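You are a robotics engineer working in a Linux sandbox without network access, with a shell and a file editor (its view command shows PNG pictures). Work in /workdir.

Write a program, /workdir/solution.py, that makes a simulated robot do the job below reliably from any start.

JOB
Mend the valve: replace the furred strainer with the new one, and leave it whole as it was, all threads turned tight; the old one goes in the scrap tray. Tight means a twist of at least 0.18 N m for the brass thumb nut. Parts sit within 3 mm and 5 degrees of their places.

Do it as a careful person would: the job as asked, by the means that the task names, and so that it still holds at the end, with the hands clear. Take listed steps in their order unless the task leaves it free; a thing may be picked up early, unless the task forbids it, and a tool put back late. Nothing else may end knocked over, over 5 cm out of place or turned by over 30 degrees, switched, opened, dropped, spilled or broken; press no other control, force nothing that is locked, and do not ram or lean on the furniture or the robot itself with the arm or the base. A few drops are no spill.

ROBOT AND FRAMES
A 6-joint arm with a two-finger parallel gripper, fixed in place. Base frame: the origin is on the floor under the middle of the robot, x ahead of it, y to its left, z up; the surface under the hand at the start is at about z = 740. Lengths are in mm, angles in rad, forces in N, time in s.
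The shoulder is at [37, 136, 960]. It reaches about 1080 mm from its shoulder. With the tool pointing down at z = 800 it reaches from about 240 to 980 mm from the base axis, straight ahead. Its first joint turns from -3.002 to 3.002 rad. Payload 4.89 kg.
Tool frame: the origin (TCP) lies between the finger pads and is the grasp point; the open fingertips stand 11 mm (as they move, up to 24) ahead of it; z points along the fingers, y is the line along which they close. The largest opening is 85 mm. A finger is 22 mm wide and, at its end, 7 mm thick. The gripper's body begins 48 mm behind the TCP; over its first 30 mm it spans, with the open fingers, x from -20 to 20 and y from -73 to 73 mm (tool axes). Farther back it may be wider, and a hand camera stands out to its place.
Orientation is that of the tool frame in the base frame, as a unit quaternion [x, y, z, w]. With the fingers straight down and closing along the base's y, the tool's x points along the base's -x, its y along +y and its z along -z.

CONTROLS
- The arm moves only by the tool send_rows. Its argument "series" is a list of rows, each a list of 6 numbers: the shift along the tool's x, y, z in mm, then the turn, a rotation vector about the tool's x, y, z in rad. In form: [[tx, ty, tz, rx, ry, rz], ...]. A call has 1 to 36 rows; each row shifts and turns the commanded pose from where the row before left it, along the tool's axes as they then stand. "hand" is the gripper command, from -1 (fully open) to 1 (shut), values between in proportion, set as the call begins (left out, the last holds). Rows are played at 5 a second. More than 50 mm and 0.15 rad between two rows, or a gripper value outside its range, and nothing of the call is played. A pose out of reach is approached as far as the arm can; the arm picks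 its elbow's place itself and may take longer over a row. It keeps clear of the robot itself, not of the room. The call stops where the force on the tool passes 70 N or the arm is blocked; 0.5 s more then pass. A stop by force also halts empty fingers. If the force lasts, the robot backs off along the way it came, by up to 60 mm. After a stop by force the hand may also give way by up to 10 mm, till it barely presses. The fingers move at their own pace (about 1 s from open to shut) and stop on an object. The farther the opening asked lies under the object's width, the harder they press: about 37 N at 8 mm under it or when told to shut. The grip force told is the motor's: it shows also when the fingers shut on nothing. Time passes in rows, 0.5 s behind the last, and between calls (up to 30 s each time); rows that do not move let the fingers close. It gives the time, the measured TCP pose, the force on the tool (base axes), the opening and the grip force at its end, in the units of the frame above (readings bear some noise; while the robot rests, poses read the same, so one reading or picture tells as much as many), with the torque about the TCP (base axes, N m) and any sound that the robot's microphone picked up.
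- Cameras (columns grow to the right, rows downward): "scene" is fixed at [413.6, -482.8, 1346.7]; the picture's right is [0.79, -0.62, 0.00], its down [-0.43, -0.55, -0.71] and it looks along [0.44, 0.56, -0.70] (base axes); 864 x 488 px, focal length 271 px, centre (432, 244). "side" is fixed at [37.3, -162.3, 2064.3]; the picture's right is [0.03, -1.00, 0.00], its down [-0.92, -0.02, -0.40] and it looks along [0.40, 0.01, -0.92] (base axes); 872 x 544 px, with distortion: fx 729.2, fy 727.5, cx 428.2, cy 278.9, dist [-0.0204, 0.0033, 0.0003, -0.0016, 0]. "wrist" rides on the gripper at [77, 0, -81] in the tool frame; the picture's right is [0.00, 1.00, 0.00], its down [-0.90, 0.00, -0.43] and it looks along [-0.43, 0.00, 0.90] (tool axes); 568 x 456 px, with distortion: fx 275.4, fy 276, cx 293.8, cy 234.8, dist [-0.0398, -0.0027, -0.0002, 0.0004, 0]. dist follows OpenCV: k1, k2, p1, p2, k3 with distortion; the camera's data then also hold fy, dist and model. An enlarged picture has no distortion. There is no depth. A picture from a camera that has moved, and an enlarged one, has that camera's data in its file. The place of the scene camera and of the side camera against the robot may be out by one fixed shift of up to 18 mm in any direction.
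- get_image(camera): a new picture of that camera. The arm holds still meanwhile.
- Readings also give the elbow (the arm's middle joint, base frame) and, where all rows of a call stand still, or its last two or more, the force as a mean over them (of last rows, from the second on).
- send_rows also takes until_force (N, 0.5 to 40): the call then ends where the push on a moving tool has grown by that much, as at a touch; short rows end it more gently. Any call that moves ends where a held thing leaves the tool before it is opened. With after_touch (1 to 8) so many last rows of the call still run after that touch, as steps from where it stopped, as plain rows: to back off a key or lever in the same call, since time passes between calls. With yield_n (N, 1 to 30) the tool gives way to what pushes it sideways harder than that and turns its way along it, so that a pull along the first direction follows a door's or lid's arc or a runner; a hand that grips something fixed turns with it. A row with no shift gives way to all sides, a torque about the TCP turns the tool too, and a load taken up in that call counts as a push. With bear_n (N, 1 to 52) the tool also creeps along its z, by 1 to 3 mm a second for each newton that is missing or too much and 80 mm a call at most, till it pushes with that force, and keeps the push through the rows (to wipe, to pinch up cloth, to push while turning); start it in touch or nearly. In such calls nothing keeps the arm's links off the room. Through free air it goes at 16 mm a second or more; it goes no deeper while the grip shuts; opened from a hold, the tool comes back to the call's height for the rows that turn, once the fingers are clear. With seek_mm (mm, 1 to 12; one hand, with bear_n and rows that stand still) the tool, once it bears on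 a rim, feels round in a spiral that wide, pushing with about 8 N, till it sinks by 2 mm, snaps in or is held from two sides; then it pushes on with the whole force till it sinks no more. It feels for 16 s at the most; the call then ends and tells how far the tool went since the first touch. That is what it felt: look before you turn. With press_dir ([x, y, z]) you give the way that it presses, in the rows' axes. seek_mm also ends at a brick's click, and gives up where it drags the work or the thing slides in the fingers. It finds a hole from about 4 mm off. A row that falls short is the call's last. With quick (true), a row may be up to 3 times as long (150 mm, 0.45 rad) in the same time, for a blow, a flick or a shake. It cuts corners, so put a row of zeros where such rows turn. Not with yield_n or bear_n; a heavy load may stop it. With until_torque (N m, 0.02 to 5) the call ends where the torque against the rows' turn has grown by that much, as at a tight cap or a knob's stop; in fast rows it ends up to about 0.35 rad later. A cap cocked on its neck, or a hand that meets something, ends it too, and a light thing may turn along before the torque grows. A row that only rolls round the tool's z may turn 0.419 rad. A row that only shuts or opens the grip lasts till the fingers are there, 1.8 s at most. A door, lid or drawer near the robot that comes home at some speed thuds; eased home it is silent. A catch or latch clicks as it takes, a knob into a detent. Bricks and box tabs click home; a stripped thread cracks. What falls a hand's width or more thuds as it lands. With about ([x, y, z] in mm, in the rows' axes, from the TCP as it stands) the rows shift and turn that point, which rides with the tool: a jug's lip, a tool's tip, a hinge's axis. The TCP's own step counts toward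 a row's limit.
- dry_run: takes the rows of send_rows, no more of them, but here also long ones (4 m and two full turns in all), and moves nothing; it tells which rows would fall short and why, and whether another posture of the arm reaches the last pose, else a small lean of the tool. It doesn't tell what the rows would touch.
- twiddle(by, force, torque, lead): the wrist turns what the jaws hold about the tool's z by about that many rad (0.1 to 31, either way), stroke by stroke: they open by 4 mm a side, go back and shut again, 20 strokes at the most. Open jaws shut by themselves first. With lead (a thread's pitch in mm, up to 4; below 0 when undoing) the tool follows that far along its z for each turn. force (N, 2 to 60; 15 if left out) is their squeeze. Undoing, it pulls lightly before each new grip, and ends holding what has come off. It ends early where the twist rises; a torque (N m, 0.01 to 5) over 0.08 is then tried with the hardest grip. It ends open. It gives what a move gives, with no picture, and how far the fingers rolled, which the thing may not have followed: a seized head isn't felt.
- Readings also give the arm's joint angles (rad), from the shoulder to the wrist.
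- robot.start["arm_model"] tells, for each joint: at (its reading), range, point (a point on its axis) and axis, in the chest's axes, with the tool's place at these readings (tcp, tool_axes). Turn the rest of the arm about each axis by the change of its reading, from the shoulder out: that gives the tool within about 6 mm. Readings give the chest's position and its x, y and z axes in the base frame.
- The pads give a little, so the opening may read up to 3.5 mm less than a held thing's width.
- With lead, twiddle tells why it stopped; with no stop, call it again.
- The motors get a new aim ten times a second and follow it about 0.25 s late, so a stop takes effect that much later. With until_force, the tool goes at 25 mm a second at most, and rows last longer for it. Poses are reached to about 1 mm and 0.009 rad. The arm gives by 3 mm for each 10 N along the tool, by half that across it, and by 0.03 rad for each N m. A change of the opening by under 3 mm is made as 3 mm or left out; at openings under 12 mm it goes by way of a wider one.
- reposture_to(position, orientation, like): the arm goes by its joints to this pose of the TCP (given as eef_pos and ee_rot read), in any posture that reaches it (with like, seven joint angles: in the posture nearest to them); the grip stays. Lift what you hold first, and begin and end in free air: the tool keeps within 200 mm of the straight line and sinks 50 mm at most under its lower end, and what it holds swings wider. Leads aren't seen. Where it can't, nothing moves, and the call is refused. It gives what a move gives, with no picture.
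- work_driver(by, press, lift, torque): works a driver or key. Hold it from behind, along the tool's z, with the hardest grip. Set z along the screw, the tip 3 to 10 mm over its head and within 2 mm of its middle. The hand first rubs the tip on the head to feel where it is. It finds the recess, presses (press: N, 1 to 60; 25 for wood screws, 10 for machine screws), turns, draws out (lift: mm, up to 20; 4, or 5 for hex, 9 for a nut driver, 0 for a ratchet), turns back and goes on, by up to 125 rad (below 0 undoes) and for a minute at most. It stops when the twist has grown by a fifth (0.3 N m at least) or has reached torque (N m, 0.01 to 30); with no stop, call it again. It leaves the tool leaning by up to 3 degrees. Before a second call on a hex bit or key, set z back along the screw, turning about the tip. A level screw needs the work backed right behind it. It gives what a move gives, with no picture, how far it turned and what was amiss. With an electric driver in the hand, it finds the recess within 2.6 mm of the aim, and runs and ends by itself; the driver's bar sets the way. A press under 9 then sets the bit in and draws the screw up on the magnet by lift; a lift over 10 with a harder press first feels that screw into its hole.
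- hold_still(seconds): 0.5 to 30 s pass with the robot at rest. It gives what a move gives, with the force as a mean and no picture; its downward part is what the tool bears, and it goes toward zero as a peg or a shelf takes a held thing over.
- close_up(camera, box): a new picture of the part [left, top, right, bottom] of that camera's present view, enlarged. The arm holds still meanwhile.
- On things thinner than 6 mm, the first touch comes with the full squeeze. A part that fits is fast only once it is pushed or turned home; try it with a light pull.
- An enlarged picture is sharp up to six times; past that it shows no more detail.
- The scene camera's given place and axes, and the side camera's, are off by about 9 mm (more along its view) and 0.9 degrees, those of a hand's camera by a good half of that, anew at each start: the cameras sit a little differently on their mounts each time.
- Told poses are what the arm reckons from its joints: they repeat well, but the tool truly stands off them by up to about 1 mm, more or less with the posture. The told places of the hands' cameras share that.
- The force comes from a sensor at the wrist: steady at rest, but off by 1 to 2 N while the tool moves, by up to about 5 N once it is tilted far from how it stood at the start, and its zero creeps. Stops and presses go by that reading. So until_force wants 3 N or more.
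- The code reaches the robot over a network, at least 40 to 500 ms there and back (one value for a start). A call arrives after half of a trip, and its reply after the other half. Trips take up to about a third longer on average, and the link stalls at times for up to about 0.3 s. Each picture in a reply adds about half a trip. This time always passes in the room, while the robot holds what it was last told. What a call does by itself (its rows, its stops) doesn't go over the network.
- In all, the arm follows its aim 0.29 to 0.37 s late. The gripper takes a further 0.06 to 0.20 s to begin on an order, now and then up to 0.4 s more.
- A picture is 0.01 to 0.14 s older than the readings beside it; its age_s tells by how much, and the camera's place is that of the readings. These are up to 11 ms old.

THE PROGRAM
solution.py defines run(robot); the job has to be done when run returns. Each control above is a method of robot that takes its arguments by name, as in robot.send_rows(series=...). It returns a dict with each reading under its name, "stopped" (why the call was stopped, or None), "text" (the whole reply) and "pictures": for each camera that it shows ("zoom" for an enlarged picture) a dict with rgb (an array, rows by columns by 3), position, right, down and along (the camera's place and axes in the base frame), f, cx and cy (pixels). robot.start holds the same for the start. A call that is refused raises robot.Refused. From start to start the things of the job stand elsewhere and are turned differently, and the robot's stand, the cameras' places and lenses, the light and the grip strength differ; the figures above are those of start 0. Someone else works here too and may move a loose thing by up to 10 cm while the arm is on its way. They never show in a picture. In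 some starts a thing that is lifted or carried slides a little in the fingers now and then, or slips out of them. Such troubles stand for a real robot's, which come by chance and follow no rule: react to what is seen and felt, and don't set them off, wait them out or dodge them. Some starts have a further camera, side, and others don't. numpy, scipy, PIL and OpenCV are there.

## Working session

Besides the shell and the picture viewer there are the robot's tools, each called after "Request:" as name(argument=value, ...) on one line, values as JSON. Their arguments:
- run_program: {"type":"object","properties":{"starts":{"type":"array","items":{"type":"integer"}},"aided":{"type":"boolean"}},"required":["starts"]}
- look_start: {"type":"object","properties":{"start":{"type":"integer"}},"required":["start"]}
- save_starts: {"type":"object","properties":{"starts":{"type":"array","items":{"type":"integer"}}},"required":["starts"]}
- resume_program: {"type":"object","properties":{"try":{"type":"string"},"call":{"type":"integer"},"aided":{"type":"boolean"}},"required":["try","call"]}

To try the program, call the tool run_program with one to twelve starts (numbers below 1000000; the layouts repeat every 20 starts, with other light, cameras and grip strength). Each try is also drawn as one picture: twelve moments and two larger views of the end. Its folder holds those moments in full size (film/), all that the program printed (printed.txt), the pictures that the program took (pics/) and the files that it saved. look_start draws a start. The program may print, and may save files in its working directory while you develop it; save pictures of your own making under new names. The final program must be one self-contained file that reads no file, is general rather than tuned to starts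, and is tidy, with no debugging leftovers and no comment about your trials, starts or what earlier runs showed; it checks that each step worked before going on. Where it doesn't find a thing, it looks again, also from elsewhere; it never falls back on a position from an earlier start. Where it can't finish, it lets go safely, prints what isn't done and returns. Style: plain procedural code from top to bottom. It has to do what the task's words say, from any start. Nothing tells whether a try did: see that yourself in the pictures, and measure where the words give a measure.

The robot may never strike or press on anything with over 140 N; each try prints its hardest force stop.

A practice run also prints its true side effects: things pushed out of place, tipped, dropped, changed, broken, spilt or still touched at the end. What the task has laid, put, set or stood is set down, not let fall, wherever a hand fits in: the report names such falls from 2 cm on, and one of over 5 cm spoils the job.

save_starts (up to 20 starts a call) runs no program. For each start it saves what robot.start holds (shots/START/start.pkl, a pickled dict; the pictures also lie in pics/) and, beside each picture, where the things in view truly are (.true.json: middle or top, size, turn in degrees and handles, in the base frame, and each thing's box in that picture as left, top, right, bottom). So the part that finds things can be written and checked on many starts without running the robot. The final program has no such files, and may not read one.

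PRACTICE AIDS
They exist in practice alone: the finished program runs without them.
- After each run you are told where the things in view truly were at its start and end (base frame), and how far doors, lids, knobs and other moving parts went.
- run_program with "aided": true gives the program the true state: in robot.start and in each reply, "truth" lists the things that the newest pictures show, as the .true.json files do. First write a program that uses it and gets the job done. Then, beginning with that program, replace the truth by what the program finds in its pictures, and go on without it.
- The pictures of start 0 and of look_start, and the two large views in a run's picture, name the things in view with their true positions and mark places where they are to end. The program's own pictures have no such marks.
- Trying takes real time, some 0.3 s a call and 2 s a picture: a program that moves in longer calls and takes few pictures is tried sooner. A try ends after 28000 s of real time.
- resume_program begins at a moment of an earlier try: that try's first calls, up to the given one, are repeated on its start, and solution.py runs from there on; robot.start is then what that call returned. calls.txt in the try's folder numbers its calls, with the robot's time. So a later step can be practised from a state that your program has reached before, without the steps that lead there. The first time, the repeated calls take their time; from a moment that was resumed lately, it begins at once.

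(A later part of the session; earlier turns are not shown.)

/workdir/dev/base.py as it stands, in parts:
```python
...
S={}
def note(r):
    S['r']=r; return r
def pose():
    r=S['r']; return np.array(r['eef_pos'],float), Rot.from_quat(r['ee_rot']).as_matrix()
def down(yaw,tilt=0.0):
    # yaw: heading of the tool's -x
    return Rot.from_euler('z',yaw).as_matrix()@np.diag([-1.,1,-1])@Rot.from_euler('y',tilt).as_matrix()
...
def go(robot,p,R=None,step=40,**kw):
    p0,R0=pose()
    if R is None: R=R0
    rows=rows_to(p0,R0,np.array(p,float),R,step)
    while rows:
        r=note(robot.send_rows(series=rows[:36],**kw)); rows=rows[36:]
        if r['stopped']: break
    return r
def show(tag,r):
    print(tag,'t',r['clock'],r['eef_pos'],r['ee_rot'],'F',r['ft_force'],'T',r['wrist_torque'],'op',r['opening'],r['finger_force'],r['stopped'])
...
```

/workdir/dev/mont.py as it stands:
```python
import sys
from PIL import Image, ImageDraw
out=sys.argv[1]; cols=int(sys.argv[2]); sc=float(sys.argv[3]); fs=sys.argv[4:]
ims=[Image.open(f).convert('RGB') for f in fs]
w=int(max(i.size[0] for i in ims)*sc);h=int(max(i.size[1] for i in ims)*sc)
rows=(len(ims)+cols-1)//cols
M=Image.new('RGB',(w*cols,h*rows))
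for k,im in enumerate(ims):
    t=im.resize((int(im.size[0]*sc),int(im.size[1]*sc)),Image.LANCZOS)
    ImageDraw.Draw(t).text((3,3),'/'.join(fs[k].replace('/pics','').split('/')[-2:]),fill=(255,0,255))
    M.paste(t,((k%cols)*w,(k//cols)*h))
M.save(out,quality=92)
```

View /workdir/v/a.jpg

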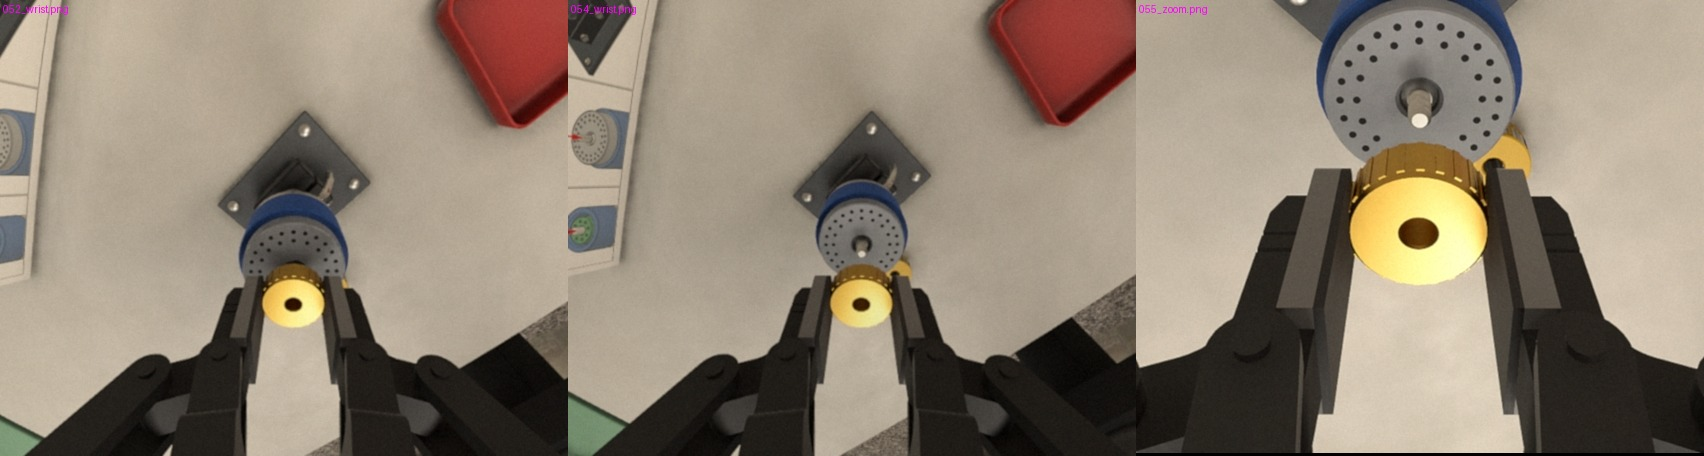

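```bash
cd /workdir; cat >> dev/base.py <<'EOF'
def hand(w): return float(np.clip(1-2*w/85,-1,1))
Z=[[0]*6]
def brief(r): print([l for l in r['text'].split('\n') if not l.startswith(('chest','elbow','ee_rot','eef_pos','clock','ft_f','wrist_t','opening','finger_f'))])
def tip(w): return 11+np.sqrt(57**2-(w/2-5.2)**2)-43.3
def alltruth(q):
    for o in q['truth']:
        if o['name'] not in('leaflet','scrap tray'): print('     ',o)
def fine(robot,p,R,n=3,**kw):
    for i in range(n):
        r=go(robot,p,R,**kw); p1,R1=pose()
        e=p1-p; a=Rot.from_matrix(R.T@R1).as_rotvec()
        print('   err',np.round(e,2),np.round(a,4))
        if np.abs(e).max()<0.25 and np.abs(a).max()<0.004: break
    return r
EOF
cat dev/base.py > solution.py; cat >> solution.py <<'EOF'
def look(robot,zoom=True):
    q=robot.close_up(camera='wrist',box=[194,150,394,350]); alltruth(q); return q
def put(robot,xy,z,R,w):
    p,_=pose()
    go(robot,[p[0],p[1],960],R); go(robot,[xy[0],xy[1],960],R); go(robot,[xy[0],xy[1],z+8],R)
    r=note(robot.send_rows(series=[[0,0,1,0,0,0]]*20,until_force=4)); show('touch',r)
    r=note(robot.send_rows(series=Z*3,hand=hand(w+14))); show('open',r)
    go(robot,[xy[0],xy[1],800],R); look(robot)
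    go(robot,[xy[0],xy[1],960],R)
def run(robot):
    note(robot.start)
    v=np.array([659,10.]); R=down(0)
    fine(robot,np.array([*v,960]),R)
    put(robot,(540,-60),764,R,27)
    for (w,zf,xy) in ((52,872,(460,-60)),(59,855,(460,50)),(36,863,(460,160)),(40,847,(560,160))):
        fine(robot,np.array([*v,930]),R,hand=hand(w+20)); look(robot)
        fine(robot,np.array([*v,zf+tip(w)]),R)
        r=note(robot.send_rows(series=Z,hand=hand(w-10))); show('grip',r); look(robot)
        r=note(robot.send_rows(series=[[0,0,-4,0,0,0]]*14)); show('lift',r); look(robot)
        put(robot,xy,740+tip(w)+(10 if w==59 else 2),R,w)
    fine(robot,np.array([*v,930]),R,hand=-1); look(robot)
    fine(robot,np.array([v[0]-20,v[1],960]),down(0,-0.6))
    robot.get_image(camera='wrist')
    robot.close_up(camera='scene',box=[330,160,530,320])
EOF
```

```text
(no output)
```

Request:
resume_program(try="004_start16", call=39, aided=true)

```text
start 16: the program ran to its end; ended at 394 s after 96 calls; force stops 0; side effects: none; picture: runs/005_start16/film.png
truly, at the start (base frame, mm): new strainer middle [559.0, 55.0, 749.0], turned -116.0 degrees; blue bumper ring middle [659.0, 10.0, 858.0], turned -90.0 degrees; spray face middle [659.0, 10.0, 876.0], turned -90.0 degrees; brass thumb nut middle [659.0, 10.0, 889.0], turned -90.0 degrees; scrap tray top [625.0, -224.0, 744.0], turned -92.0 degrees
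truly, at the end (base frame, mm): new strainer middle [559.0, 55.0, 749.0], turned -116.0 degrees; flow disc middle [459.0, 160.0, 744.0], turned -90.0 degrees; blue bumper ring middle [460.0, 50.0, 754.0], turned -90.0 degrees; spray face middle [461.0, -60.0, 745.0], turned -90.0 degrees; brass thumb nut middle [541.0, -60.0, 747.0], turned 29.0 degrees; furred strainer middle [561.0, 160.0, 749.0], turned -90.0 degrees; scrap tray top [625.0, -224.0, 744.0], turned -92.0 degrees; scrap tray middle [625.0, -224.0, 752.0], turned -92.0 degrees; leaflet middle [964.0, 122.0, 873.0], turned -71.0 degrees
 27.0], 'yaw': -90.0, 'tilt': 0, 'foot_top_z': [740.0, 767.0]}
      {'name': 'spray face', 'centre': [461.0, -60.0, 745.0], 'size': [52.0, 52.0, 10.0], 'yaw': -90.0, 'tilt': 0, 'foot_top_z': [740.0, 750.0]}
      {'name': 'brass thumb nut', 'centre': [541.0, -60.0, 747.0], 'size': [27.0, 27.0, 15.0], 'yaw': 29.0, 'tilt': 0, 'foot_top_z': [740.0, 755.0]}
      {'name': 'furred strainer', 'centre': [659.0, 10.0, 909.0], 'size': [40.0, 40.0, 18.0], 'yaw': -90.0, 'tilt': 0, 'foot_top_z': [900.0, 918.0]}
touch t 382.4 [560.9, 159.7, 765.0] [0.0, 1.0, -0.001, 0.0] F [0.0, 0.7, 0.8] T [-0.12, 0.01, 0.0] op 40.0 30.4 stopped in row 11: the force on the tool changed by as much as was asked; the commanded pose now lies on the row's line, as far along as the tool got
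open t 384.0 [560.9, 159.7, 765.0] [0.0, 1.0, -0.001, 0.0] F [0.2, 0.7, 0.4] T [-0.11, 0.03, 0.0] op 54.0 0.1 None
      {'name': 'new strainer', 'centre': [559.0, 55.0, 749.0], 'size': [40.0, 40.0, 18.0], 'yaw': -116.0, 'tilt': 0, 'foot_top_z': [740.0, 758.0]}
      {'name': 'blue bumper ring', 'centre': [460.0, 50.0, 754.0], 'size': [59.0, 59.0, 27.0], 'yaw': -90.0, 'tilt': 0, 'foot_top_z': [740.0, 767.0]}
      {'name': 'spray face', 'centre': [461.0, -60.0, 745.0], 'size': [52.0, 52.0, 10.0], 'yaw': -90.0, 'tilt': 0, 'foot_top_z': [740.0, 750.0]}
      {'name': 'brass thumb nut', 'centre': [541.0, -60.0, 747.0], 'size': [27.0, 27.0, 15.0], 'yaw': 29.0, 'tilt': 0, 'foot_top_z': [740.0, 755.0]}
      {'name': 'furred strainer', 'centre': [561.0, 160.0, 749.0], 'size': [40.0, 40.0, 18.0], 'yaw': -90.0, 'tilt': 0, 'foot_top_z': [740.0, 758.0]}
   err [ 0.4 -0.8 -1.4] [-0.008  0.004  0.   ]
   err [-1.1  0.6  0.9] [ 0.002 -0.006  0.   ]
   err [ 0.2 -0.6 -0.4] [0.002 0.002 0.   ]
      {'name': 'new strainer', 'centre': [559.0, 55.0, 749.0], 'size': [40.0, 40.0, 18.0], 'yaw': -116.0, 'tilt': 0, 'foot_top_z': [740.0, 758.0]}
      {'name': 'blue bumper ring', 'centre': [460.0, 50.0, 754.0], 'size': [59.0, 59.0, 27.0], 'yaw': -90.0, 'tilt': 0, 'foot_top_z': [740.0, 767.0]}
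      {'name': 'spray face', 'centre': [461.0, -60.0, 745.0], 'size': [52.0, 52.0, 10.0], 'yaw': -90.0, 'tilt': 0, 'foot_top_z': [740.0, 750.0]}
      {'name': 'brass thumb nut', 'centre': [541.0, -60.0, 747.0], 'size': [27.0, 27.0, 15.0], 'yaw': 29.0, 'tilt': 0, 'foot_top_z': [740.0, 755.0]}
   err [0.1 0.8 0.8] [ 0.0069 -0.003   0.002 ]
   err [ 0.  -0.5 -0.6] [-0.0044 -0.0049 -0.0007]
   err [ 0.1 -0.4  0.3] [-0.0063  0.0052 -0.0001]
```

```bash
cd /workdir; d=$(ls -d runs/* | tail -1); python3 - <<EOF
import re
last={}
for l in open('$d/printed.txt'):
    if l.startswith('      {'):
        o=eval(l); k=o['name']
        if last.get(k)==l: continue
        last[k]=l; print('     ',k,o['centre'],o['size'],o['yaw'],o['tilt'],o['foot_top_z'])
    else: print(l.rstrip()[:150])
EOF
cd $d/pics; python3 /workdir/dev/mont.py /workdir/v/a.jpg 5 0.68 $(ls *.png)
```

```text
   err [ 0.5  0.7 -0.5] [0.004 0.002 0.   ]
   err [-0.8  0.   0.6] [-0.004  0.     0.   ]
   err [ 0.3 -0.4 -0.8] [0.004 0.002 0.   ]
touch t 290.0 [540.7, -60.4, 770.8] [0.0, 1.0, -0.001, 0.001] F [-0.2, 0.4, 0.6] T [-0.08, -0.04, 0.01] op 26.8 34.0 stopped in row 4: the force on th
open t 291.7 [540.7, -60.3, 770.8] [0.0, 1.0, -0.001, 0.001] F [-0.1, 0.7, 0.4] T [-0.11, -0.03, 0.01] op 40.8 0.1 None
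      new strainer [559.0, 55.0, 749.0] [40.0, 40.0, 18.0] -116.0 0 [740.0, 758.0]
      blue bumper ring [659.0, 10.0, 858.0] [59.0, 59.0, 27.0] -90.0 0 [844.0, 871.0]
      spray face [659.0, 10.0, 876.0] [52.0, 52.0, 10.0] -90.0 0 [871.0, 881.0]
      brass thumb nut [541.0, -60.0, 747.0] [27.0, 27.0, 15.0] 29.0 0 [740.0, 755.0]
   err [-0.1  0.2 -0.2] [-0.004  0.006  0.   ]
   err [-0.1  0.1 -0.3] [-0.006  0.002  0.   ]
   err [-0.2  0.1 -0.2] [ 0.006 -0.006  0.   ]
   err [-0.3  -0.5   0.43] [0.004 0.004 0.   ]
   err [0.8  0.3  0.33] [-0.006  0.002  0.   ]
   err [-0.8  -0.6  -0.37] [ 0.004 -0.006  0.   ]
grip t 301.7 [658.2, 9.4, 892.4] [0.0, 1.0, -0.002, 0.002] F [-0.3, 0.7, 0.7] T [-0.11, -0.05, 0.0] op 52.0 30.3 None
lift t 305.2 [658.0, 9.5, 948.5] [0.0, 1.0, -0.002, 0.002] F [0.1, 0.6, -0.7] T [-0.1, 0.0, -0.01] op 52.0 30.4 None
      flow disc [659.0, 10.0, 866.0] [36.0, 36.0, 9.0] -90.0 0 [862.0, 871.0]
      spray face [659.0, 10.0, 932.0] [52.0, 52.0, 10.0] -90.0 0 [927.0, 937.0]
      furred strainer [659.0, 10.0, 853.0] [40.0, 40.0, 18.0] -90.0 0 [844.0, 862.0]
touch t 312.8 [460.5, -60.5, 761.0] [0.0, 1.0, 0.0, 0.003] F [0.2, 1.0, 0.3] T [-0.15, 0.03, 0.0] op 52.0 30.6 stopped in row 12: the force on the too
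open t 314.4 [460.5, -60.5, 761.0] [0.0, 1.0, 0.0, 0.003] F [-0.2, 0.8, 0.1] T [-0.14, -0.04, 0.0] op 66.0 0.1 None
      spray face [461.0, -60.0, 745.0] [52.0, 52.0, 10.0] -90.0 0 [740.0, 750.0]
   err [0.1 0.4 0.2] [0. 0. 0.]
   err [-0.2 -0.1  0.5] [ 0.    -0.002  0.   ]
   err [-0.2 -0.1  0.5] [ 0.    -0.002  0.   ]
   err [ 0.7  -0.1  -0.46] [0.    0.002 0.   ]
   err [-0.6   0.   -0.46] [0.    0.002 0.   ]
   err [ 0.4  -0.3   0.44] [0.    0.002 0.   ]
grip t 325.1 [659.5, 9.8, 874.9] [0.0, 1.0, 0.0, -0.001] F [-0.1, 1.4, 1.0] T [-0.18, -0.02, -0.01] op 58.8 30.0 None
lift t 328.6 [659.0, 10.1, 931.1] [0.0, 1.0, 0.0, -0.001] F [0.7, 0.6, -0.8] T [-0.09, 0.11, -0.02] op 58.8 30.5 None
      blue bumper ring [659.0, 10.0, 914.0] [59.0, 59.0, 27.0] -90.0 0 [900.0, 927.0]
touch t 335.5 [460.7, 50.1, 771.0] [0.0, 1.0, 0.001, 0.002] F [1.0, 0.7, 0.4] T [-0.13, 0.11, 0.0] op 58.8 30.1 stopped in row 9: the force on the too
open t 337.2 [460.7, 50.1, 771.1] [0.0, 1.0, 0.001, 0.002] F [0.6, 0.8, 0.0] T [-0.12, 0.09, -0.01] op 72.8 0.1 None
      blue bumper ring [460.0, 50.0, 754.0] [59.0, 59.0, 27.0] -90.0 0 [740.0, 767.0]
   err [ 0.5 -0.2  0.4] [0.002 0.004 0.   ]
   err [ 0.  -0.4  0.1] [-0.008 -0.008  0.   ]
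   err [ 0.2  0.5 -0.1] [0.002 0.002 0.   ]
   err [-0.4  -0.3   0.46] [0.002 0.002 0.   ]
   err [-0.5  -0.4  -0.74] [0.002 0.    0.   ]
   err [0.5  0.8  0.36] [0.002 0.002 0.   ]
grip t 347.7 [659.6, 10.5, 886.8] [0.0, 1.0, -0.001, -0.001] F [0.3, -0.4, 0.3] T [-0.19, 0.03, 0.0] op 36.0 30.8 None
      flow disc [659.0, 11.0, 867.0] [36.0, 36.0, 9.0] -90.0 0 [862.0, 871.0]
      furred strainer [659.0, 11.0, 853.0] [40.0, 40.0, 18.0] -90.0 0 [844.0, 862.0]
lift t 351.3 [659.3, 10.4, 942.0] [0.0, 1.0, -0.001, -0.001] F [0.2, 0.8, -1.0] T [-0.13, 0.02, -0.02] op 36.0 30.3 None
      flow disc [659.0, 11.0, 922.0] [36.0, 36.0, 9.0] -90.0 0 [917.0, 926.0]
touch t 358.9 [459.8, 159.8, 764.7] [0.0, 1.0, -0.001, -0.002] F [0.1, 0.5, 0.7] T [-0.07, 0.04, 0.01] op 36.0 30.2 stopped in row 11: the force on th
open t 360.4 [459.8, 159.9, 764.7] [0.0, 1.0, -0.001, -0.002] F [0.4, 0.2, 0.6] T [-0.03, 0.07, 0.01] op 50.0 0.2 None
      flow disc [459.0, 160.0, 744.0] [36.0, 36.0, 9.0] -90.0 0 [740.0, 749.0]
   err [ 0.3 -0.6 -0.8] [-0.008  0.002  0.   ]
   err [-0.5 -0.2 -0.6] [0.    0.004 0.   ]
   err [0.4 0.7 0.7] [ 0.    -0.006  0.   ]
   err [-0.5   0.    0.05] [ 0.     0.004 -0.002]
   err [ 0.4  -0.4   0.25] [0.    0.002 0.   ]
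   err [-0.7  -0.2  -0.95] [ 0.    -0.006  0.   ]
grip t 371.7 [658.3, 9.8, 868.9] [0.0, 1.0, 0.0, 0.003] F [-0.2, 0.1, 0.6] T [-0.04, -0.04, 0.01] op 40.0 30.6 None
      furred strainer [659.0, 10.0, 853.0] [40.0, 40.0, 18.0] -90.0 0 [844.0, 862.0]
lift t 375.3 [658.1, 10.0, 925.2] [0.0, 1.0, 0.0, 0.003] F [-0.1, 0.6, -0.4] T [-0.1, -0.03, -0.01] op 40.0 30.0 None
      furred strainer [659.0, 10.0, 909.0] [40.0, 40.0, 18.0] -90.0 0 [900.0, 918.0]
touch t 382.4 [560.9, 159.7, 765.0] [0.0, 1.0, -0.001, 0.0] F [0.0, 0.7, 0.8] T [-0.12, 0.01, 0.0] op 40.0 30.4 stopped in row 11: the force on the to
open t 384.0 [560.9, 159.7, 765.0] [0.0, 1.0, -0.001, 0.0] F [0.2, 0.7, 0.4] T [-0.11, 0.03, 0.0] op 54.0 0.1 None
      furred strainer [561.0, 160.0, 749.0] [40.0, 40.0, 18.0] -90.0 0 [740.0, 758.0]
   err [ 0.4 -0.8 -1.4] [-0.008  0.004  0.   ]
   err [-1.1  0.6  0.9] [ 0.002 -0.006  0.   ]
   err [ 0.2 -0.6 -0.4] [0.002 0.002 0.   ]
   err [0.1 0.8 0.8] [ 0.0069 -0.003   0.002 ]
   err [ 0.  -0.5 -0.6] [-0.0044 -0.0049 -0.0007]
   err [ 0.1 -0.4  0.3] [-0.0063  0.0052 -0.0001]
```

View /workdir/v/a.jpg

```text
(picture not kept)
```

```bash
cd /workdir; cat dev/base.py > solution.py; cat >> solution.py <<'EOF'
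def run(robot):
    note(robot.start)
    R=down(0)
    go(robot,[500,100,900],R)
    c=np.array([500,100,900.])
    def st(tag,rows,**kw):
        nonlocal c
        r=note(robot.send_rows(series=rows,**kw)); 
        for w in rows: c=c+R@np.array(w[:3])
        p,R1=pose(); print(tag,np.round(c,1),np.round(p-c,1),np.round(Rot.from_matrix(R.T@R1).as_rotvec(),3),r['clock'])
    for i in range(2): st('zero',Z*2)
    for i in range(10): st('x.2',[[0.2,0,0,0,0,0]])
    for i in range(4): st('x-1',[[-1,0,0,0,0,0]])
    for i in range(5):
        st('up',[[0,0,-10,0,0,0]]); st('dn',[[0,0,10,0,0,0]])
    for i in range(4):
        st('updn',[[0,0,-3,0,0,0],[0,0,3,0,0,0]])
    for i in range(3):
        st('dn+z',[[0,0,3,0,0,0]]+Z*3)
    for i in range(3):
        st('dnF',[[0,0,1,0,0,0]]*5,until_force=5)
    for i in range(3):
        st('tiny',[[0,0,0.01,0,0,0]])
EOF
```

```text
(no output)
```

Request:
run_program(starts=[16], aided=true)

```text
start 16: the program ran to its end; ended at 42 s after 40 calls; force stops 0; side effects: none; picture: runs/006_start16/film.png
truly, at the start (base frame, mm): new strainer middle [559.0, 55.0, 749.0], turned -116.0 degrees; blue bumper ring middle [659.0, 10.0, 858.0], turned -90.0 degrees; spray face middle [659.0, 10.0, 876.0], turned -90.0 degrees; brass thumb nut middle [659.0, 10.0, 889.0], turned -90.0 degrees; scrap tray top [625.0, -224.0, 744.0], turned -92.0 degrees
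truly, at the end (base frame, mm): new strainer middle [559.0, 55.0, 749.0], turned -116.0 degrees; blue bumper ring middle [659.0, 10.0, 858.0], turned -90.0 degrees; spray face middle [659.0, 10.0, 876.0], turned -90.0 degrees; brass thumb nut middle [659.0, 10.0, 889.0], turned -90.0 degrees; scrap tray top [625.0, -224.0, 744.0], turned -92.0 degrees; scrap tray middle [625.0, -224.0, 752.0], turned -92.0 degrees
zero [500. 100. 900.] [-0.4  0.2 -0.4] [0. 0. 0.] 4.2
zero [500. 100. 900.] [-0.4  0.2 -0.4] [0. 0. 0.] 5.2
x.2 [499.8 100.  900. ] [-0.2  0.2 -0.4] [0. 0. 0.] 6.1
x.2 [499.6 100.  900. ] [ 0.   0.2 -0.4] [0. 0. 0.] 7.0
x.2 [499.4 100.  900. ] [-0.8  0.3 -0.3] [0. 0. 0.] 7.8
x.2 [499.2 100.  900. ] [-0.6  0.3 -0.3] [0. 0. 0.] 8.7
x.2 [499. 100. 900.] [-0.4  0.3 -0.3] [0. 0. 0.] 9.6
x.2 [498.8 100.  900. ] [-0.2  0.3 -0.3] [0. 0. 0.] 10.4
x.2 [498.6 100.  900. ] [-0.   0.3 -0.3] [0. 0. 0.] 11.3
x.2 [498.4 100.  900. ] [-0.7  0.5 -0.2] [0. 0. 0.] 12.2
x.2 [498.2 100.  900. ] [-0.5  0.5 -0.3] [0. 0. 0.] 13.0
x.2 [498. 100. 900.] [-0.3  0.5 -0.3] [0. 0. 0.] 13.9
x-1 [499. 100. 900.] [-0.2  0.3 -0.3] [0. 0. 0.] 14.8
x-1 [500. 100. 900.] [-0.3  0.2 -0.4] [0. 0. 0.] 15.7
x-1 [501. 100. 900.] [-0.3  0.1 -0.5] [0. 0. 0.] 16.5
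x-1 [502. 100. 900.] [-0.1  0.1 -0.6] [0. 0. 0.] 17.4
up [502. 100. 910.] [-0.4  0.2 -0.3] [0. 0. 0.] 18.3
dn [502. 100. 900.] [-0.3  0.1 -0.4] [0. 0. 0.] 19.1
up [502. 100. 910.] [-0.4  0.  -0.7] [0. 0. 0.] 20.0
dn [502. 100. 900.] [-0.4  0.1 -0.4] [0. 0. 0.] 20.9
up [502. 100. 910.] [-0.4  0.1 -0.4] [0. 0. 0.] 21.7
dn [502. 100. 900.] [-0.5  0.  -0.2] [0. 0. 0.] 22.6
up [502. 100. 910.] [-0.6  0.  -0.2] [0. 0. 0.] 23.5
dn [502. 100. 900.] [-0.5  0.1 -0.8] [0. 0. 0.] 24.3
up [502. 100. 910.] [-0.6  0.2 -0.6] [0. 0. 0.] 25.2
dn [502. 100. 900.] [-0.6 -0.2 -0.7] [0. 0. 0.] 26.1
updn [502. 100. 900.] [-0.6 -0.2 -0.5] [0. 0. 0.] 27.1
updn [502. 100. 900.] [-0.6 -0.2 -0.4] [0. 0. 0.] 28.2
updn [502. 100. 900.] [-0.7 -0.2 -0.3] [0. 0. 0.] 29.3
updn [502. 100. 900.] [-0.5  0.1 -0.1] [0. 0. 0.] 30.4
dn+z [502. 100. 897.] [-0.3  0.  -0.3] [0. 0. 0.] 31.8
dn+z [502. 100. 894.] [-0.5  0.2 -0.3] [0. 0. 0.] 33.3
dn+z [502. 100. 891.] [-0.7  0.1 -0.4] [0. 0. 0.] 34.8
dnF [502. 100. 886.] [-0.3 -0.2 -0.4] [0. 0. 0.] 36.4
dnF [502. 100. 881.] [-0.3 -0.1 -0.6] [0. 0. 0.] 38.1
dnF [502. 100. 876.] [-0.1  0.1 -0.6] [0. 0. 0.] 39.8
tiny [502. 100. 876.] [-0.   0.1 -0.6] [0. 0. 0.] 40.6
tiny [502. 100. 876.] [-0.   0.1 -0.6] [0. 0. 0.] 41.5
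tiny [502. 100. 876.] [-0.   0.1 -0.6] [0. 0. 0.] 42.4
```

```bash
cd /workdir; d=$(ls -d runs/* | tail -1); head -24 $d/printed.txt
```

```text
zero [500. 100. 900.] [-0.4  0.2 -0.4] [0. 0. 0.] 4.2
zero [500. 100. 900.] [-0.4  0.2 -0.4] [0. 0. 0.] 5.2
x.2 [499.8 100.  900. ] [-0.2  0.2 -0.4] [0. 0. 0.] 6.1
x.2 [499.6 100.  900. ] [ 0.   0.2 -0.4] [0. 0. 0.] 7.0
x.2 [499.4 100.  900. ] [-0.8  0.3 -0.3] [0. 0. 0.] 7.8
x.2 [499.2 100.  900. ] [-0.6  0.3 -0.3] [0. 0. 0.] 8.7
x.2 [499. 100. 900.] [-0.4  0.3 -0.3] [0. 0. 0.] 9.6
x.2 [498.8 100.  900. ] [-0.2  0.3 -0.3] [0. 0. 0.] 10.4
x.2 [498.6 100.  900. ] [-0.   0.3 -0.3] [0. 0. 0.] 11.3
x.2 [498.4 100.  900. ] [-0.7  0.5 -0.2] [0. 0. 0.] 12.2
x.2 [498.2 100.  900. ] [-0.5  0.5 -0.3] [0. 0. 0.] 13.0
x.2 [498. 100. 900.] [-0.3  0.5 -0.3] [0. 0. 0.] 13.9
x-1 [499. 100. 900.] [-0.2  0.3 -0.3] [0. 0. 0.] 14.8
x-1 [500. 100. 900.] [-0.3  0.2 -0.4] [0. 0. 0.] 15.7
x-1 [501. 100. 900.] [-0.3  0.1 -0.5] [0. 0. 0.] 16.5
x-1 [502. 100. 900.] [-0.1  0.1 -0.6] [0. 0. 0.] 17.4
up [502. 100. 910.] [-0.4  0.2 -0.3] [0. 0. 0.] 18.3
dn [502. 100. 900.] [-0.3  0.1 -0.4] [0. 0. 0.] 19.1
up [502. 100. 910.] [-0.4  0.  -0.7] [0. 0. 0.] 20.0
dn [502. 100. 900.] [-0.4  0.1 -0.4] [0. 0. 0.] 20.9
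up [502. 100. 910.] [-0.4  0.1 -0.4] [0. 0. 0.] 21.7
dn [502. 100. 900.] [-0.5  0.  -0.2] [0. 0. 0.] 22.6
up [502. 100. 910.] [-0.6  0.  -0.2] [0. 0. 0.] 23.5
dn [502. 100. 900.] [-0.5  0.1 -0.8] [0. 0. 0.] 24.3
```

```bash
cd /workdir; tail -3 runs/005_start16/calls.txt; cat > dev/pr.py <<'EOF'
import sys,glob
d=sorted(glob.glob('/workdir/runs/*'))[-1] if len(sys.argv)<2 else sys.argv[1]
last={}
for l in open(d+'/printed.txt'):
    if l.startswith('      {'):
        o=eval(l); k=o['name']
        if last.get(k)==l: continue
        last[k]=l; print('     ',k,o['centre'],o['yaw'],o['tilt'],o['foot_top_z'])
    else: print(l.rstrip()[:200])
EOF
cat dev/base.py > solution.py; cat >> solution.py <<'EOF'
def look(robot,zoom=True):
    q=robot.close_up(camera='wrist',box=[194,180,394,380]); 
    for o in q['truth']:
        if o['name']==S.get('cur'): print('     ',o)
    return q
def run(robot):
    note(robot.start)
    v=np.array([659,10.]); R=down(0)
    go(robot,[*v,960],R)
    # stud top
    r=note(robot.send_rows(series=Z,hand=1))
    go(robot,[v[0],v[1]+3,925],R)
    r=note(robot.send_rows(series=[[0,0,1,0,0,0]]*20,until_force=4)); show('stud',r)
    go(robot,[*v,960],R)
    for (name,w,zf,xy,seat,off) in (('new strainer',40,743,(559,55),844,2.0),('flow disc',36,741.5,(459,160),862,-2.0),('blue bumper ring',59,751,(460,50),844,2),('spray face',52,741.5,(461,-60),871,2),('brass thumb nut',27,742,(541,-60),881,1)):
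        S['cur']=name
        go(robot,[*xy,960],R,hand=hand(w+20)); go(robot,[*xy,800],R); go(robot,[*xy,zf+tip(w)],R)
        r=note(robot.send_rows(series=Z,hand=hand(w-10))); show('grip',r); z0=r['eef_pos'][2]-740
        go(robot,[*xy,960],R); go(robot,[v[0]+off,v[1],960],R); r=go(robot,[v[0]+off,v[1],900+z0],R); show('hover',r); look(robot)
        r=note(robot.send_rows(series=[[0,0,2,0,0,0]]*35,until_force=8)); show('ins',r); print('  bottom',r['eef_pos'][2]-z0); look(robot)
        if r['eef_pos'][2]-z0>seat+2 and w!=27:
            r=note(robot.send_rows(series=Z*10,bear_n=12,seek_mm=4)); show('seek',r); brief(r);print('  bottom',r['eef_pos'][2]-z0); look(robot)
        if w==27: break
        r=note(robot.send_rows(series=Z*3,hand=hand(w+14)))
        go(robot,[*v,960],R); look(robot)
    for i in range(5):
        r=note(robot.twiddle(by=12,lead=1,force=20,torque=0.3)); brief(r); show('tw',r); look(robot)
        if r['stopped']: break
EOF
```

```text
133 393.8 s send_rows
134 393.8 s get_image
135 393.9 s close_up
```

Request:
resume_program(try="005_start16", call=133, aided=true)

```text
start 16: the program ran to its end; ended at 670 s after 77 calls; force stops 0; side effects: none; picture: runs/007_start16/film.png
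truly, at the start (base frame, mm): new strainer middle [559.0, 55.0, 749.0], turned -116.0 degrees; blue bumper ring middle [659.0, 10.0, 858.0], turned -90.0 degrees; spray face middle [659.0, 10.0, 876.0], turned -90.0 degrees; brass thumb nut middle [659.0, 10.0, 889.0], turned -90.0 degrees; scrap tray top [625.0, -224.0, 744.0], turned -92.0 degrees
truly, at the end (base frame, mm): new strainer middle [660.0, 10.0, 853.0], turned -118.0 degrees; blue bumper ring middle [661.0, 10.0, 858.0], turned -90.0 degrees; spray face middle [660.0, 10.0, 876.0], turned -90.0 degrees; brass thumb nut middle [659.0, 10.0, 889.0], turned -30.0 degrees; furred strainer middle [561.0, 160.0, 749.0], turned -90.0 degrees; scrap tray top [625.0, -224.0, 744.0], turned -92.0 degrees; scrap tray middle [625.0, -224.0, 752.0], turned -92.0 degrees; leaflet middle [964.0, 122.0, 873.0], turned -71.0 degrees
[0.2, 1.0, 0.5] T [-0.15, 0.05, -0.01] op 26.8 30.2 None
hover t 496.1 [660.2, 9.5, 927.5] [0.001, 1.0, -0.002, 0.002] F [-0.1, 0.7, -0.2] T [-0.12, -0.03, 0.0] op 26.8 30.3 None
      {'name': 'brass thumb nut', 'centre': [660.0, 10.0, 908.0], 'size': [27.0, 27.0, 15.0], 'yaw': 29.0, 'tilt': 1, 'foot_top_z': [901.0, 916.0]}
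ins t 498.9 [659.7, 9.8, 913.8] [0.0, 1.0, -0.002, 0.002] F [-0.6, 1.3, 0.7] T [-0.18, -0.01, 0.02] op 26.8 30.1 stopped in row 11: the force on the tool changed by as much as was asked; the commanded pose now lies on the row's line, as far along as the tool got
  bottom 887.4
      {'name': 'brass thumb nut', 'centre': [659.0, 10.0, 895.0], 'size': [27.0, 27.0, 15.0], 'yaw': 28.0, 'tilt': 0, 'foot_top_z': [887.0, 902.0]}
['mean force: [0.07, 1.34, 0.05]', 'joint angles: [-0.206, 0.358, 0.0, 1.758, 2.115, 1.581, 2.372]', 'fingers rolled: 12.008', 'strokes: 5']
tw t 541.1 [658.7, 9.8, 913.0] [0.961, 0.278, -0.002, 0.004] F [-0.3, 1.0, 0.1] T [-0.17, -0.04, -0.01] op 40.8 0.1 None
      {'name': 'brass thumb nut', 'centre': [659.0, 10.0, 893.0], 'size': [27.0, 27.0, 15.0], 'yaw': 60.0, 'tilt': 0, 'foot_top_z': [885.0, 900.0]}
['mean force: [0.01, 1.42, 0.12]', 'joint angles: [-0.208, 0.365, 0.0, 1.745, 2.094, 1.578, 1.812]', 'fingers rolled: 12.008', 'strokes: 5']
tw t 592.3 [659.0, 9.6, 912.6] [0.846, 0.533, -0.008, -0.003] F [0.1, 1.4, 0.4] T [-0.22, 0.0, -0.01] op 40.8 0.1 None
      {'name': 'brass thumb nut', 'centre': [659.0, 10.0, 891.0], 'size': [27.0, 27.0, 15.0], 'yaw': 93.0, 'tilt': 0, 'foot_top_z': [883.0, 898.0]}
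['mean force: [-0.15, 1.2, 0.1]', 'joint angles: [-0.208, 0.37, 0.0, 1.737, 2.084, 1.576, 1.244]', 'fingers rolled: 12.008', 'strokes: 5']
tw t 643.3 [659.5, 9.3, 910.9] [0.663, 0.748, -0.009, -0.009] F [0.2, 1.4, 0.0] T [-0.21, 0.02, 0.0] op 40.8 0.1 None
      {'name': 'brass thumb nut', 'centre': [659.0, 10.0, 889.0], 'size': [27.0, 27.0, 15.0], 'yaw': 124.0, 'tilt': 0, 'foot_top_z': [881.0, 896.0]}
['mean force: [-0.33, 1.37, 0.22]', 'joint angles: [-0.206, 0.374, 0.0, 1.735, 2.08, 1.578, 0.058]', 'fingers rolled: 2.129', 'strokes: 3', 'stopped: the twist at the wrist rose to the torque asked for']
tw t 669.7 [659.8, 9.7, 910.3] [0.131, 0.991, -0.003, -0.014] F [-0.6, 1.5, -0.1] T [-0.24, -0.09, -0.01] op 40.4 0.0 the twist at the wrist rose to the torque asked for
      {'name': 'brass thumb nut', 'centre': [659.0, 10.0, 889.0], 'size': [27.0, 27.0, 15.0], 'yaw': -30.0, 'tilt': 0, 'foot_top_z': [881.0, 896.0]}
```

```bash
cd /workdir; python3 dev/pr.py
```

```text
stud t 400.8 [658.9, 13.6, 917.4] [0.001, 1.0, 0.002, 0.0] F [0.3, 0.5, 0.3] T [-0.09, 0.04, 0.0] op 0.0 27.9 stopped in row 11: the force on the tool changed by as much as was asked; the commanded po
grip t 407.0 [558.5, 55.8, 765.5] [-0.003, 1.0, -0.001, 0.003] F [0.0, 0.6, 0.4] T [-0.11, -0.02, -0.01] op 40.0 28.4 None
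hover t 410.8 [661.0, 9.7, 925.3] [0.002, 1.0, -0.001, 0.001] F [0.1, 0.7, 0.2] T [-0.12, 0.01, 0.0] op 40.0 28.8 None
      new strainer [662.0, 10.0, 909.0] -116.0 0 [900.0, 918.0]
ins t 414.3 [658.9, 9.5, 901.7] [0.002, 1.0, -0.001, -0.002] F [-2.8, 0.2, -1.1] T [-0.08, 0.04, -0.01] op 40.0 28.7 stopped in row 14: the force on the tool changed by as much as was asked; the comma
  bottom 876.2
      new strainer [660.0, 10.0, 886.0] -116.0 1 [876.0, 895.0]
seek t 427.0 [657.0, 9.1, 869.4] [0.001, 1.0, 0.002, 0.005] F [1.0, 0.9, 0.2] T [-0.08, -0.06, 0.0] op 40.0 28.6 stopped in row 10: it sank and bears again, or is held from two sides; the commanded po
['mean force: [-4.54, 0.2, 4.95]', 'joint angles: [-0.213, 0.408, 0.0, 1.819, 2.238, 1.566, -0.211]', "joints allow a turn about the tool's z of: [3.142, -2.793]", 'the tool went since the first touch
  bottom 843.9
      new strainer [658.0, 10.0, 853.0] -115.0 0 [844.0, 862.0]
grip t 436.0 [459.0, 159.5, 765.2] [0.001, 1.0, 0.001, 0.003] F [-0.4, 0.4, 0.3] T [-0.06, -0.07, 0.0] op 36.0 30.7 None
hover t 440.6 [656.0, 10.2, 925.3] [0.001, 1.0, -0.002, -0.001] F [0.7, 0.4, 0.2] T [-0.07, 0.09, -0.01] op 36.0 30.7 None
      flow disc [656.0, 11.0, 904.0] -90.0 0 [899.0, 909.0]
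ins t 445.8 [658.0, 9.7, 887.3] [-0.004, 1.0, 0.001, 0.004] F [2.9, -0.1, 0.3] T [-0.14, -0.09, 0.01] op 36.0 30.9 stopped in row 23: the force on the tool changed by as much as was asked; the command
  bottom 862.0999999999999
      flow disc [658.0, 10.0, 867.0] -90.0 0 [862.0, 871.0]
      flow disc [658.0, 10.0, 866.0] -90.0 0 [862.0, 871.0]
grip t 454.8 [459.9, 50.2, 771.4] [0.001, 1.0, 0.003, 0.0] F [-0.2, 1.0, 0.2] T [-0.16, -0.05, 0.01] op 58.8 30.5 None
hover t 459.2 [660.9, 9.6, 932.2] [0.001, 1.0, 0.002, 0.001] F [0.4, 0.2, 0.0] T [-0.04, 0.05, 0.0] op 58.8 30.9 None
      blue bumper ring [662.0, 10.0, 914.0] -90.0 0 [901.0, 928.0]
ins t 466.3 [660.6, 9.4, 875.3] [0.0, 1.0, 0.002, 0.003] F [-0.2, 0.9, 0.3] T [-0.14, -0.01, 0.0] op 58.8 30.0 stopped in row 32: the force on the tool changed by as much as was asked; the commanded p
  bottom 843.9
      blue bumper ring [661.0, 10.0, 858.0] -90.0 0 [844.0, 871.0]
grip t 475.3 [461.1, -60.3, 762.7] [0.0, 1.0, 0.0, 0.003] F [-0.2, 0.5, 1.0] T [-0.13, -0.03, 0.0] op 52.0 30.8 None
hover t 479.7 [660.9, 9.8, 922.4] [0.0, 1.0, -0.001, 0.003] F [-0.2, 0.4, -0.3] T [-0.08, -0.03, 0.01] op 52.0 30.9 None
      spray face [661.0, 10.0, 904.0] -90.0 0 [899.0, 909.0]
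ins t 483.8 [659.9, 9.6, 894.0] [0.0, 1.0, -0.001, 0.003] F [-2.7, 0.8, 1.5] T [-0.13, 0.07, 0.01] op 52.0 30.5 stopped in row 17: the force on the tool changed by as much as was asked; the commanded 
  bottom 871.3
      spray face [660.0, 10.0, 876.0] -90.0 0 [871.0, 881.0]
grip t 492.1 [540.7, -60.6, 766.4] [0.0, 1.0, -0.003, 0.003] F [0.2, 1.0, 0.5] T [-0.15, 0.05, -0.01] op 26.8 30.2 None
hover t 496.1 [660.2, 9.5, 927.5] [0.001, 1.0, -0.002, 0.002] F [-0.1, 0.7, -0.2] T [-0.12, -0.03, 0.0] op 26.8 30.3 None
      brass thumb nut [660.0, 10.0, 908.0] 29.0 1 [901.0, 916.0]
ins t 498.9 [659.7, 9.8, 913.8] [0.0, 1.0, -0.002, 0.002] F [-0.6, 1.3, 0.7] T [-0.18, -0.01, 0.02] op 26.8 30.1 stopped in row 11: the force on the tool changed by as much as was asked; the commanded
  bottom 887.4
      brass thumb nut [659.0, 10.0, 895.0] 28.0 0 [887.0, 902.0]
['mean force: [0.07, 1.34, 0.05]', 'joint angles: [-0.206, 0.358, 0.0, 1.758, 2.115, 1.581, 2.372]', 'fingers rolled: 12.008', 'strokes: 5']
tw t 541.1 [658.7, 9.8, 913.0] [0.961, 0.278, -0.002, 0.004] F [-0.3, 1.0, 0.1] T [-0.17, -0.04, -0.01] op 40.8 0.1 None
      brass thumb nut [659.0, 10.0, 893.0] 60.0 0 [885.0, 900.0]
['mean force: [0.01, 1.42, 0.12]', 'joint angles: [-0.208, 0.365, 0.0, 1.745, 2.094, 1.578, 1.812]', 'fingers rolled: 12.008', 'strokes: 5']
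tw t 592.3 [659.0, 9.6, 912.6] [0.846, 0.533, -0.008, -0.003] F [0.1, 1.4, 0.4] T [-0.22, 0.0, -0.01] op 40.8 0.1 None
      brass thumb nut [659.0, 10.0, 891.0] 93.0 0 [883.0, 898.0]
['mean force: [-0.15, 1.2, 0.1]', 'joint angles: [-0.208, 0.37, 0.0, 1.737, 2.084, 1.576, 1.244]', 'fingers rolled: 12.008', 'strokes: 5']
tw t 643.3 [659.5, 9.3, 910.9] [0.663, 0.748, -0.009, -0.009] F [0.2, 1.4, 0.0] T [-0.21, 0.02, 0.0] op 40.8 0.1 None
      brass thumb nut [659.0, 10.0, 889.0] 124.0 0 [881.0, 896.0]
['mean force: [-0.33, 1.37, 0.22]', 'joint angles: [-0.206, 0.374, 0.0, 1.735, 2.08, 1.578, 0.058]', 'fingers rolled: 2.129', 'strokes: 3', 'stopped: the twist at the wrist rose to the torque asked fo
tw t 669.7 [659.8, 9.7, 910.3] [0.131, 0.991, -0.003, -0.014] F [-0.6, 1.5, -0.1] T [-0.24, -0.09, -0.01] op 40.4 0.0 the twist at the wrist rose to the torque asked for
      brass thumb nut [659.0, 10.0, 889.0] -30.0 0 [881.0, 896.0]
```

```bash
cd /workdir; cat dev/base.py > solution.py; cat >> solution.py <<'EOF'
import pickle
def run(robot):
    note(robot.start)
    cam=robot.start['pictures']['scene']
    c=cam['position']; d=np.array([cam['along'][0],cam['along'][1]]); d/=np.linalg.norm(d)
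    p=np.array([c[0]+d[0]*640,c[1]+d[1]*640,c[2]-190]); print(p)
    a=np.arctan2(d[1],d[0]); out=[]
    for yaw,w in ((a+np.pi/2,56),(a,56),(a,85)):
        r=go(robot,p,down(yaw),hand=hand(w)); r=note(robot.send_rows(series=Z*5))
        m=p+[0,0,70]-c; u=cam['cx']+cam['f']*(m@cam['right'])/(m@cam['along']); v=cam['cy']+cam['f']*(m@cam['down'])/(m@cam['along'])
        q=robot.close_up(camera='scene',box=[int(u-120),int(max(0,v-70)),int(u+120),int(max(0,v-70)+140)])
        out.append((pose(),q['pictures']['zoom']))
    pickle.dump(out,open('g.pkl','wb'))
EOF
```

```text
(no output)
```

Request:
run_program(starts=[0], aided=true)

```text
start 0: the program ran to its end; ended at 17 s after 9 calls; force stops 0; side effects: none; picture: runs/008_start0/film.png
truly, at the start (base frame, mm): new strainer middle [416.0, 70.0, 749.0], turned 71.0 degrees; blue bumper ring middle [509.0, -90.0, 858.0], turned -90.0 degrees; spray face middle [509.0, -90.0, 876.0], turned -90.0 degrees; brass thumb nut middle [509.0, -90.0, 889.0], turned -90.0 degrees; scrap tray top [488.0, -362.0, 744.0], turned -65.0 degrees
truly, at the end (base frame, mm): new strainer middle [416.0, 70.0, 749.0], turned 71.0 degrees; blue bumper ring middle [509.0, -90.0, 858.0], turned -90.0 degrees; spray face middle [509.0, -90.0, 876.0], turned -90.0 degrees; brass thumb nut middle [509.0, -90.0, 889.0], turned -90.0 degrees; scrap tray top [488.0, -362.0, 744.0], turned -65.0 degrees; leaflet middle [864.0, -134.0, 873.0], turned -110.0 degrees
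[ 809.22361574   20.27251432 1156.7       ]
```

```bash
cd /workdir; d=$(ls -d runs/* | tail -1); ls $d; python3 - <<EOF
import pickle,numpy as np,cv2
out=pickle.load(open('$d/g.pkl','rb')); ims=[]
for k,((p,R),c) in enumerate(out):
    s=2.5; A,B=np.meshgrid(np.arange(-120,120,1/s),np.arange(-200,40,1/s))
    P=p+A[...,None]*R[:,0 if k==0 else 1]+B[...,None]*R[:,2]-c['position']
    z=P@c['along']; im=cv2.remap(c['rgb'],(c['cx']+c['f']*(P@c['right'])/z).astype('f'),(c['cy']+c['f']*(P@c['down'])/z).astype('f'),cv2.INTER_CUBIC)
    im=(255*(im/255.)**0.6).astype('uint8')
    for a in range(-120,120,20):
        cv2.line(im,(int((a+120)*s),0),(int((a+120)*s),600),(255,0,0),1); cv2.putText(im,str(a),(int((a+120)*s)+2,595),0,0.4,(0,0,255))
    for b in range(-200,40,20):
        cv2.line(im,(0,int((b+200)*s)),(600,int((b+200)*s)),(255,0,0),1); cv2.putText(im,str(b),(2,int((b+200)*s)-2),0,0.4,(0,0,255))
    ims.append(im)
cv2.imwrite('v/a.jpg',np.hstack(ims)[...,::-1])
EOF
```

```text
calls.txt
film
film.png
g.pkl
pics
printed.txt
solution.py
```

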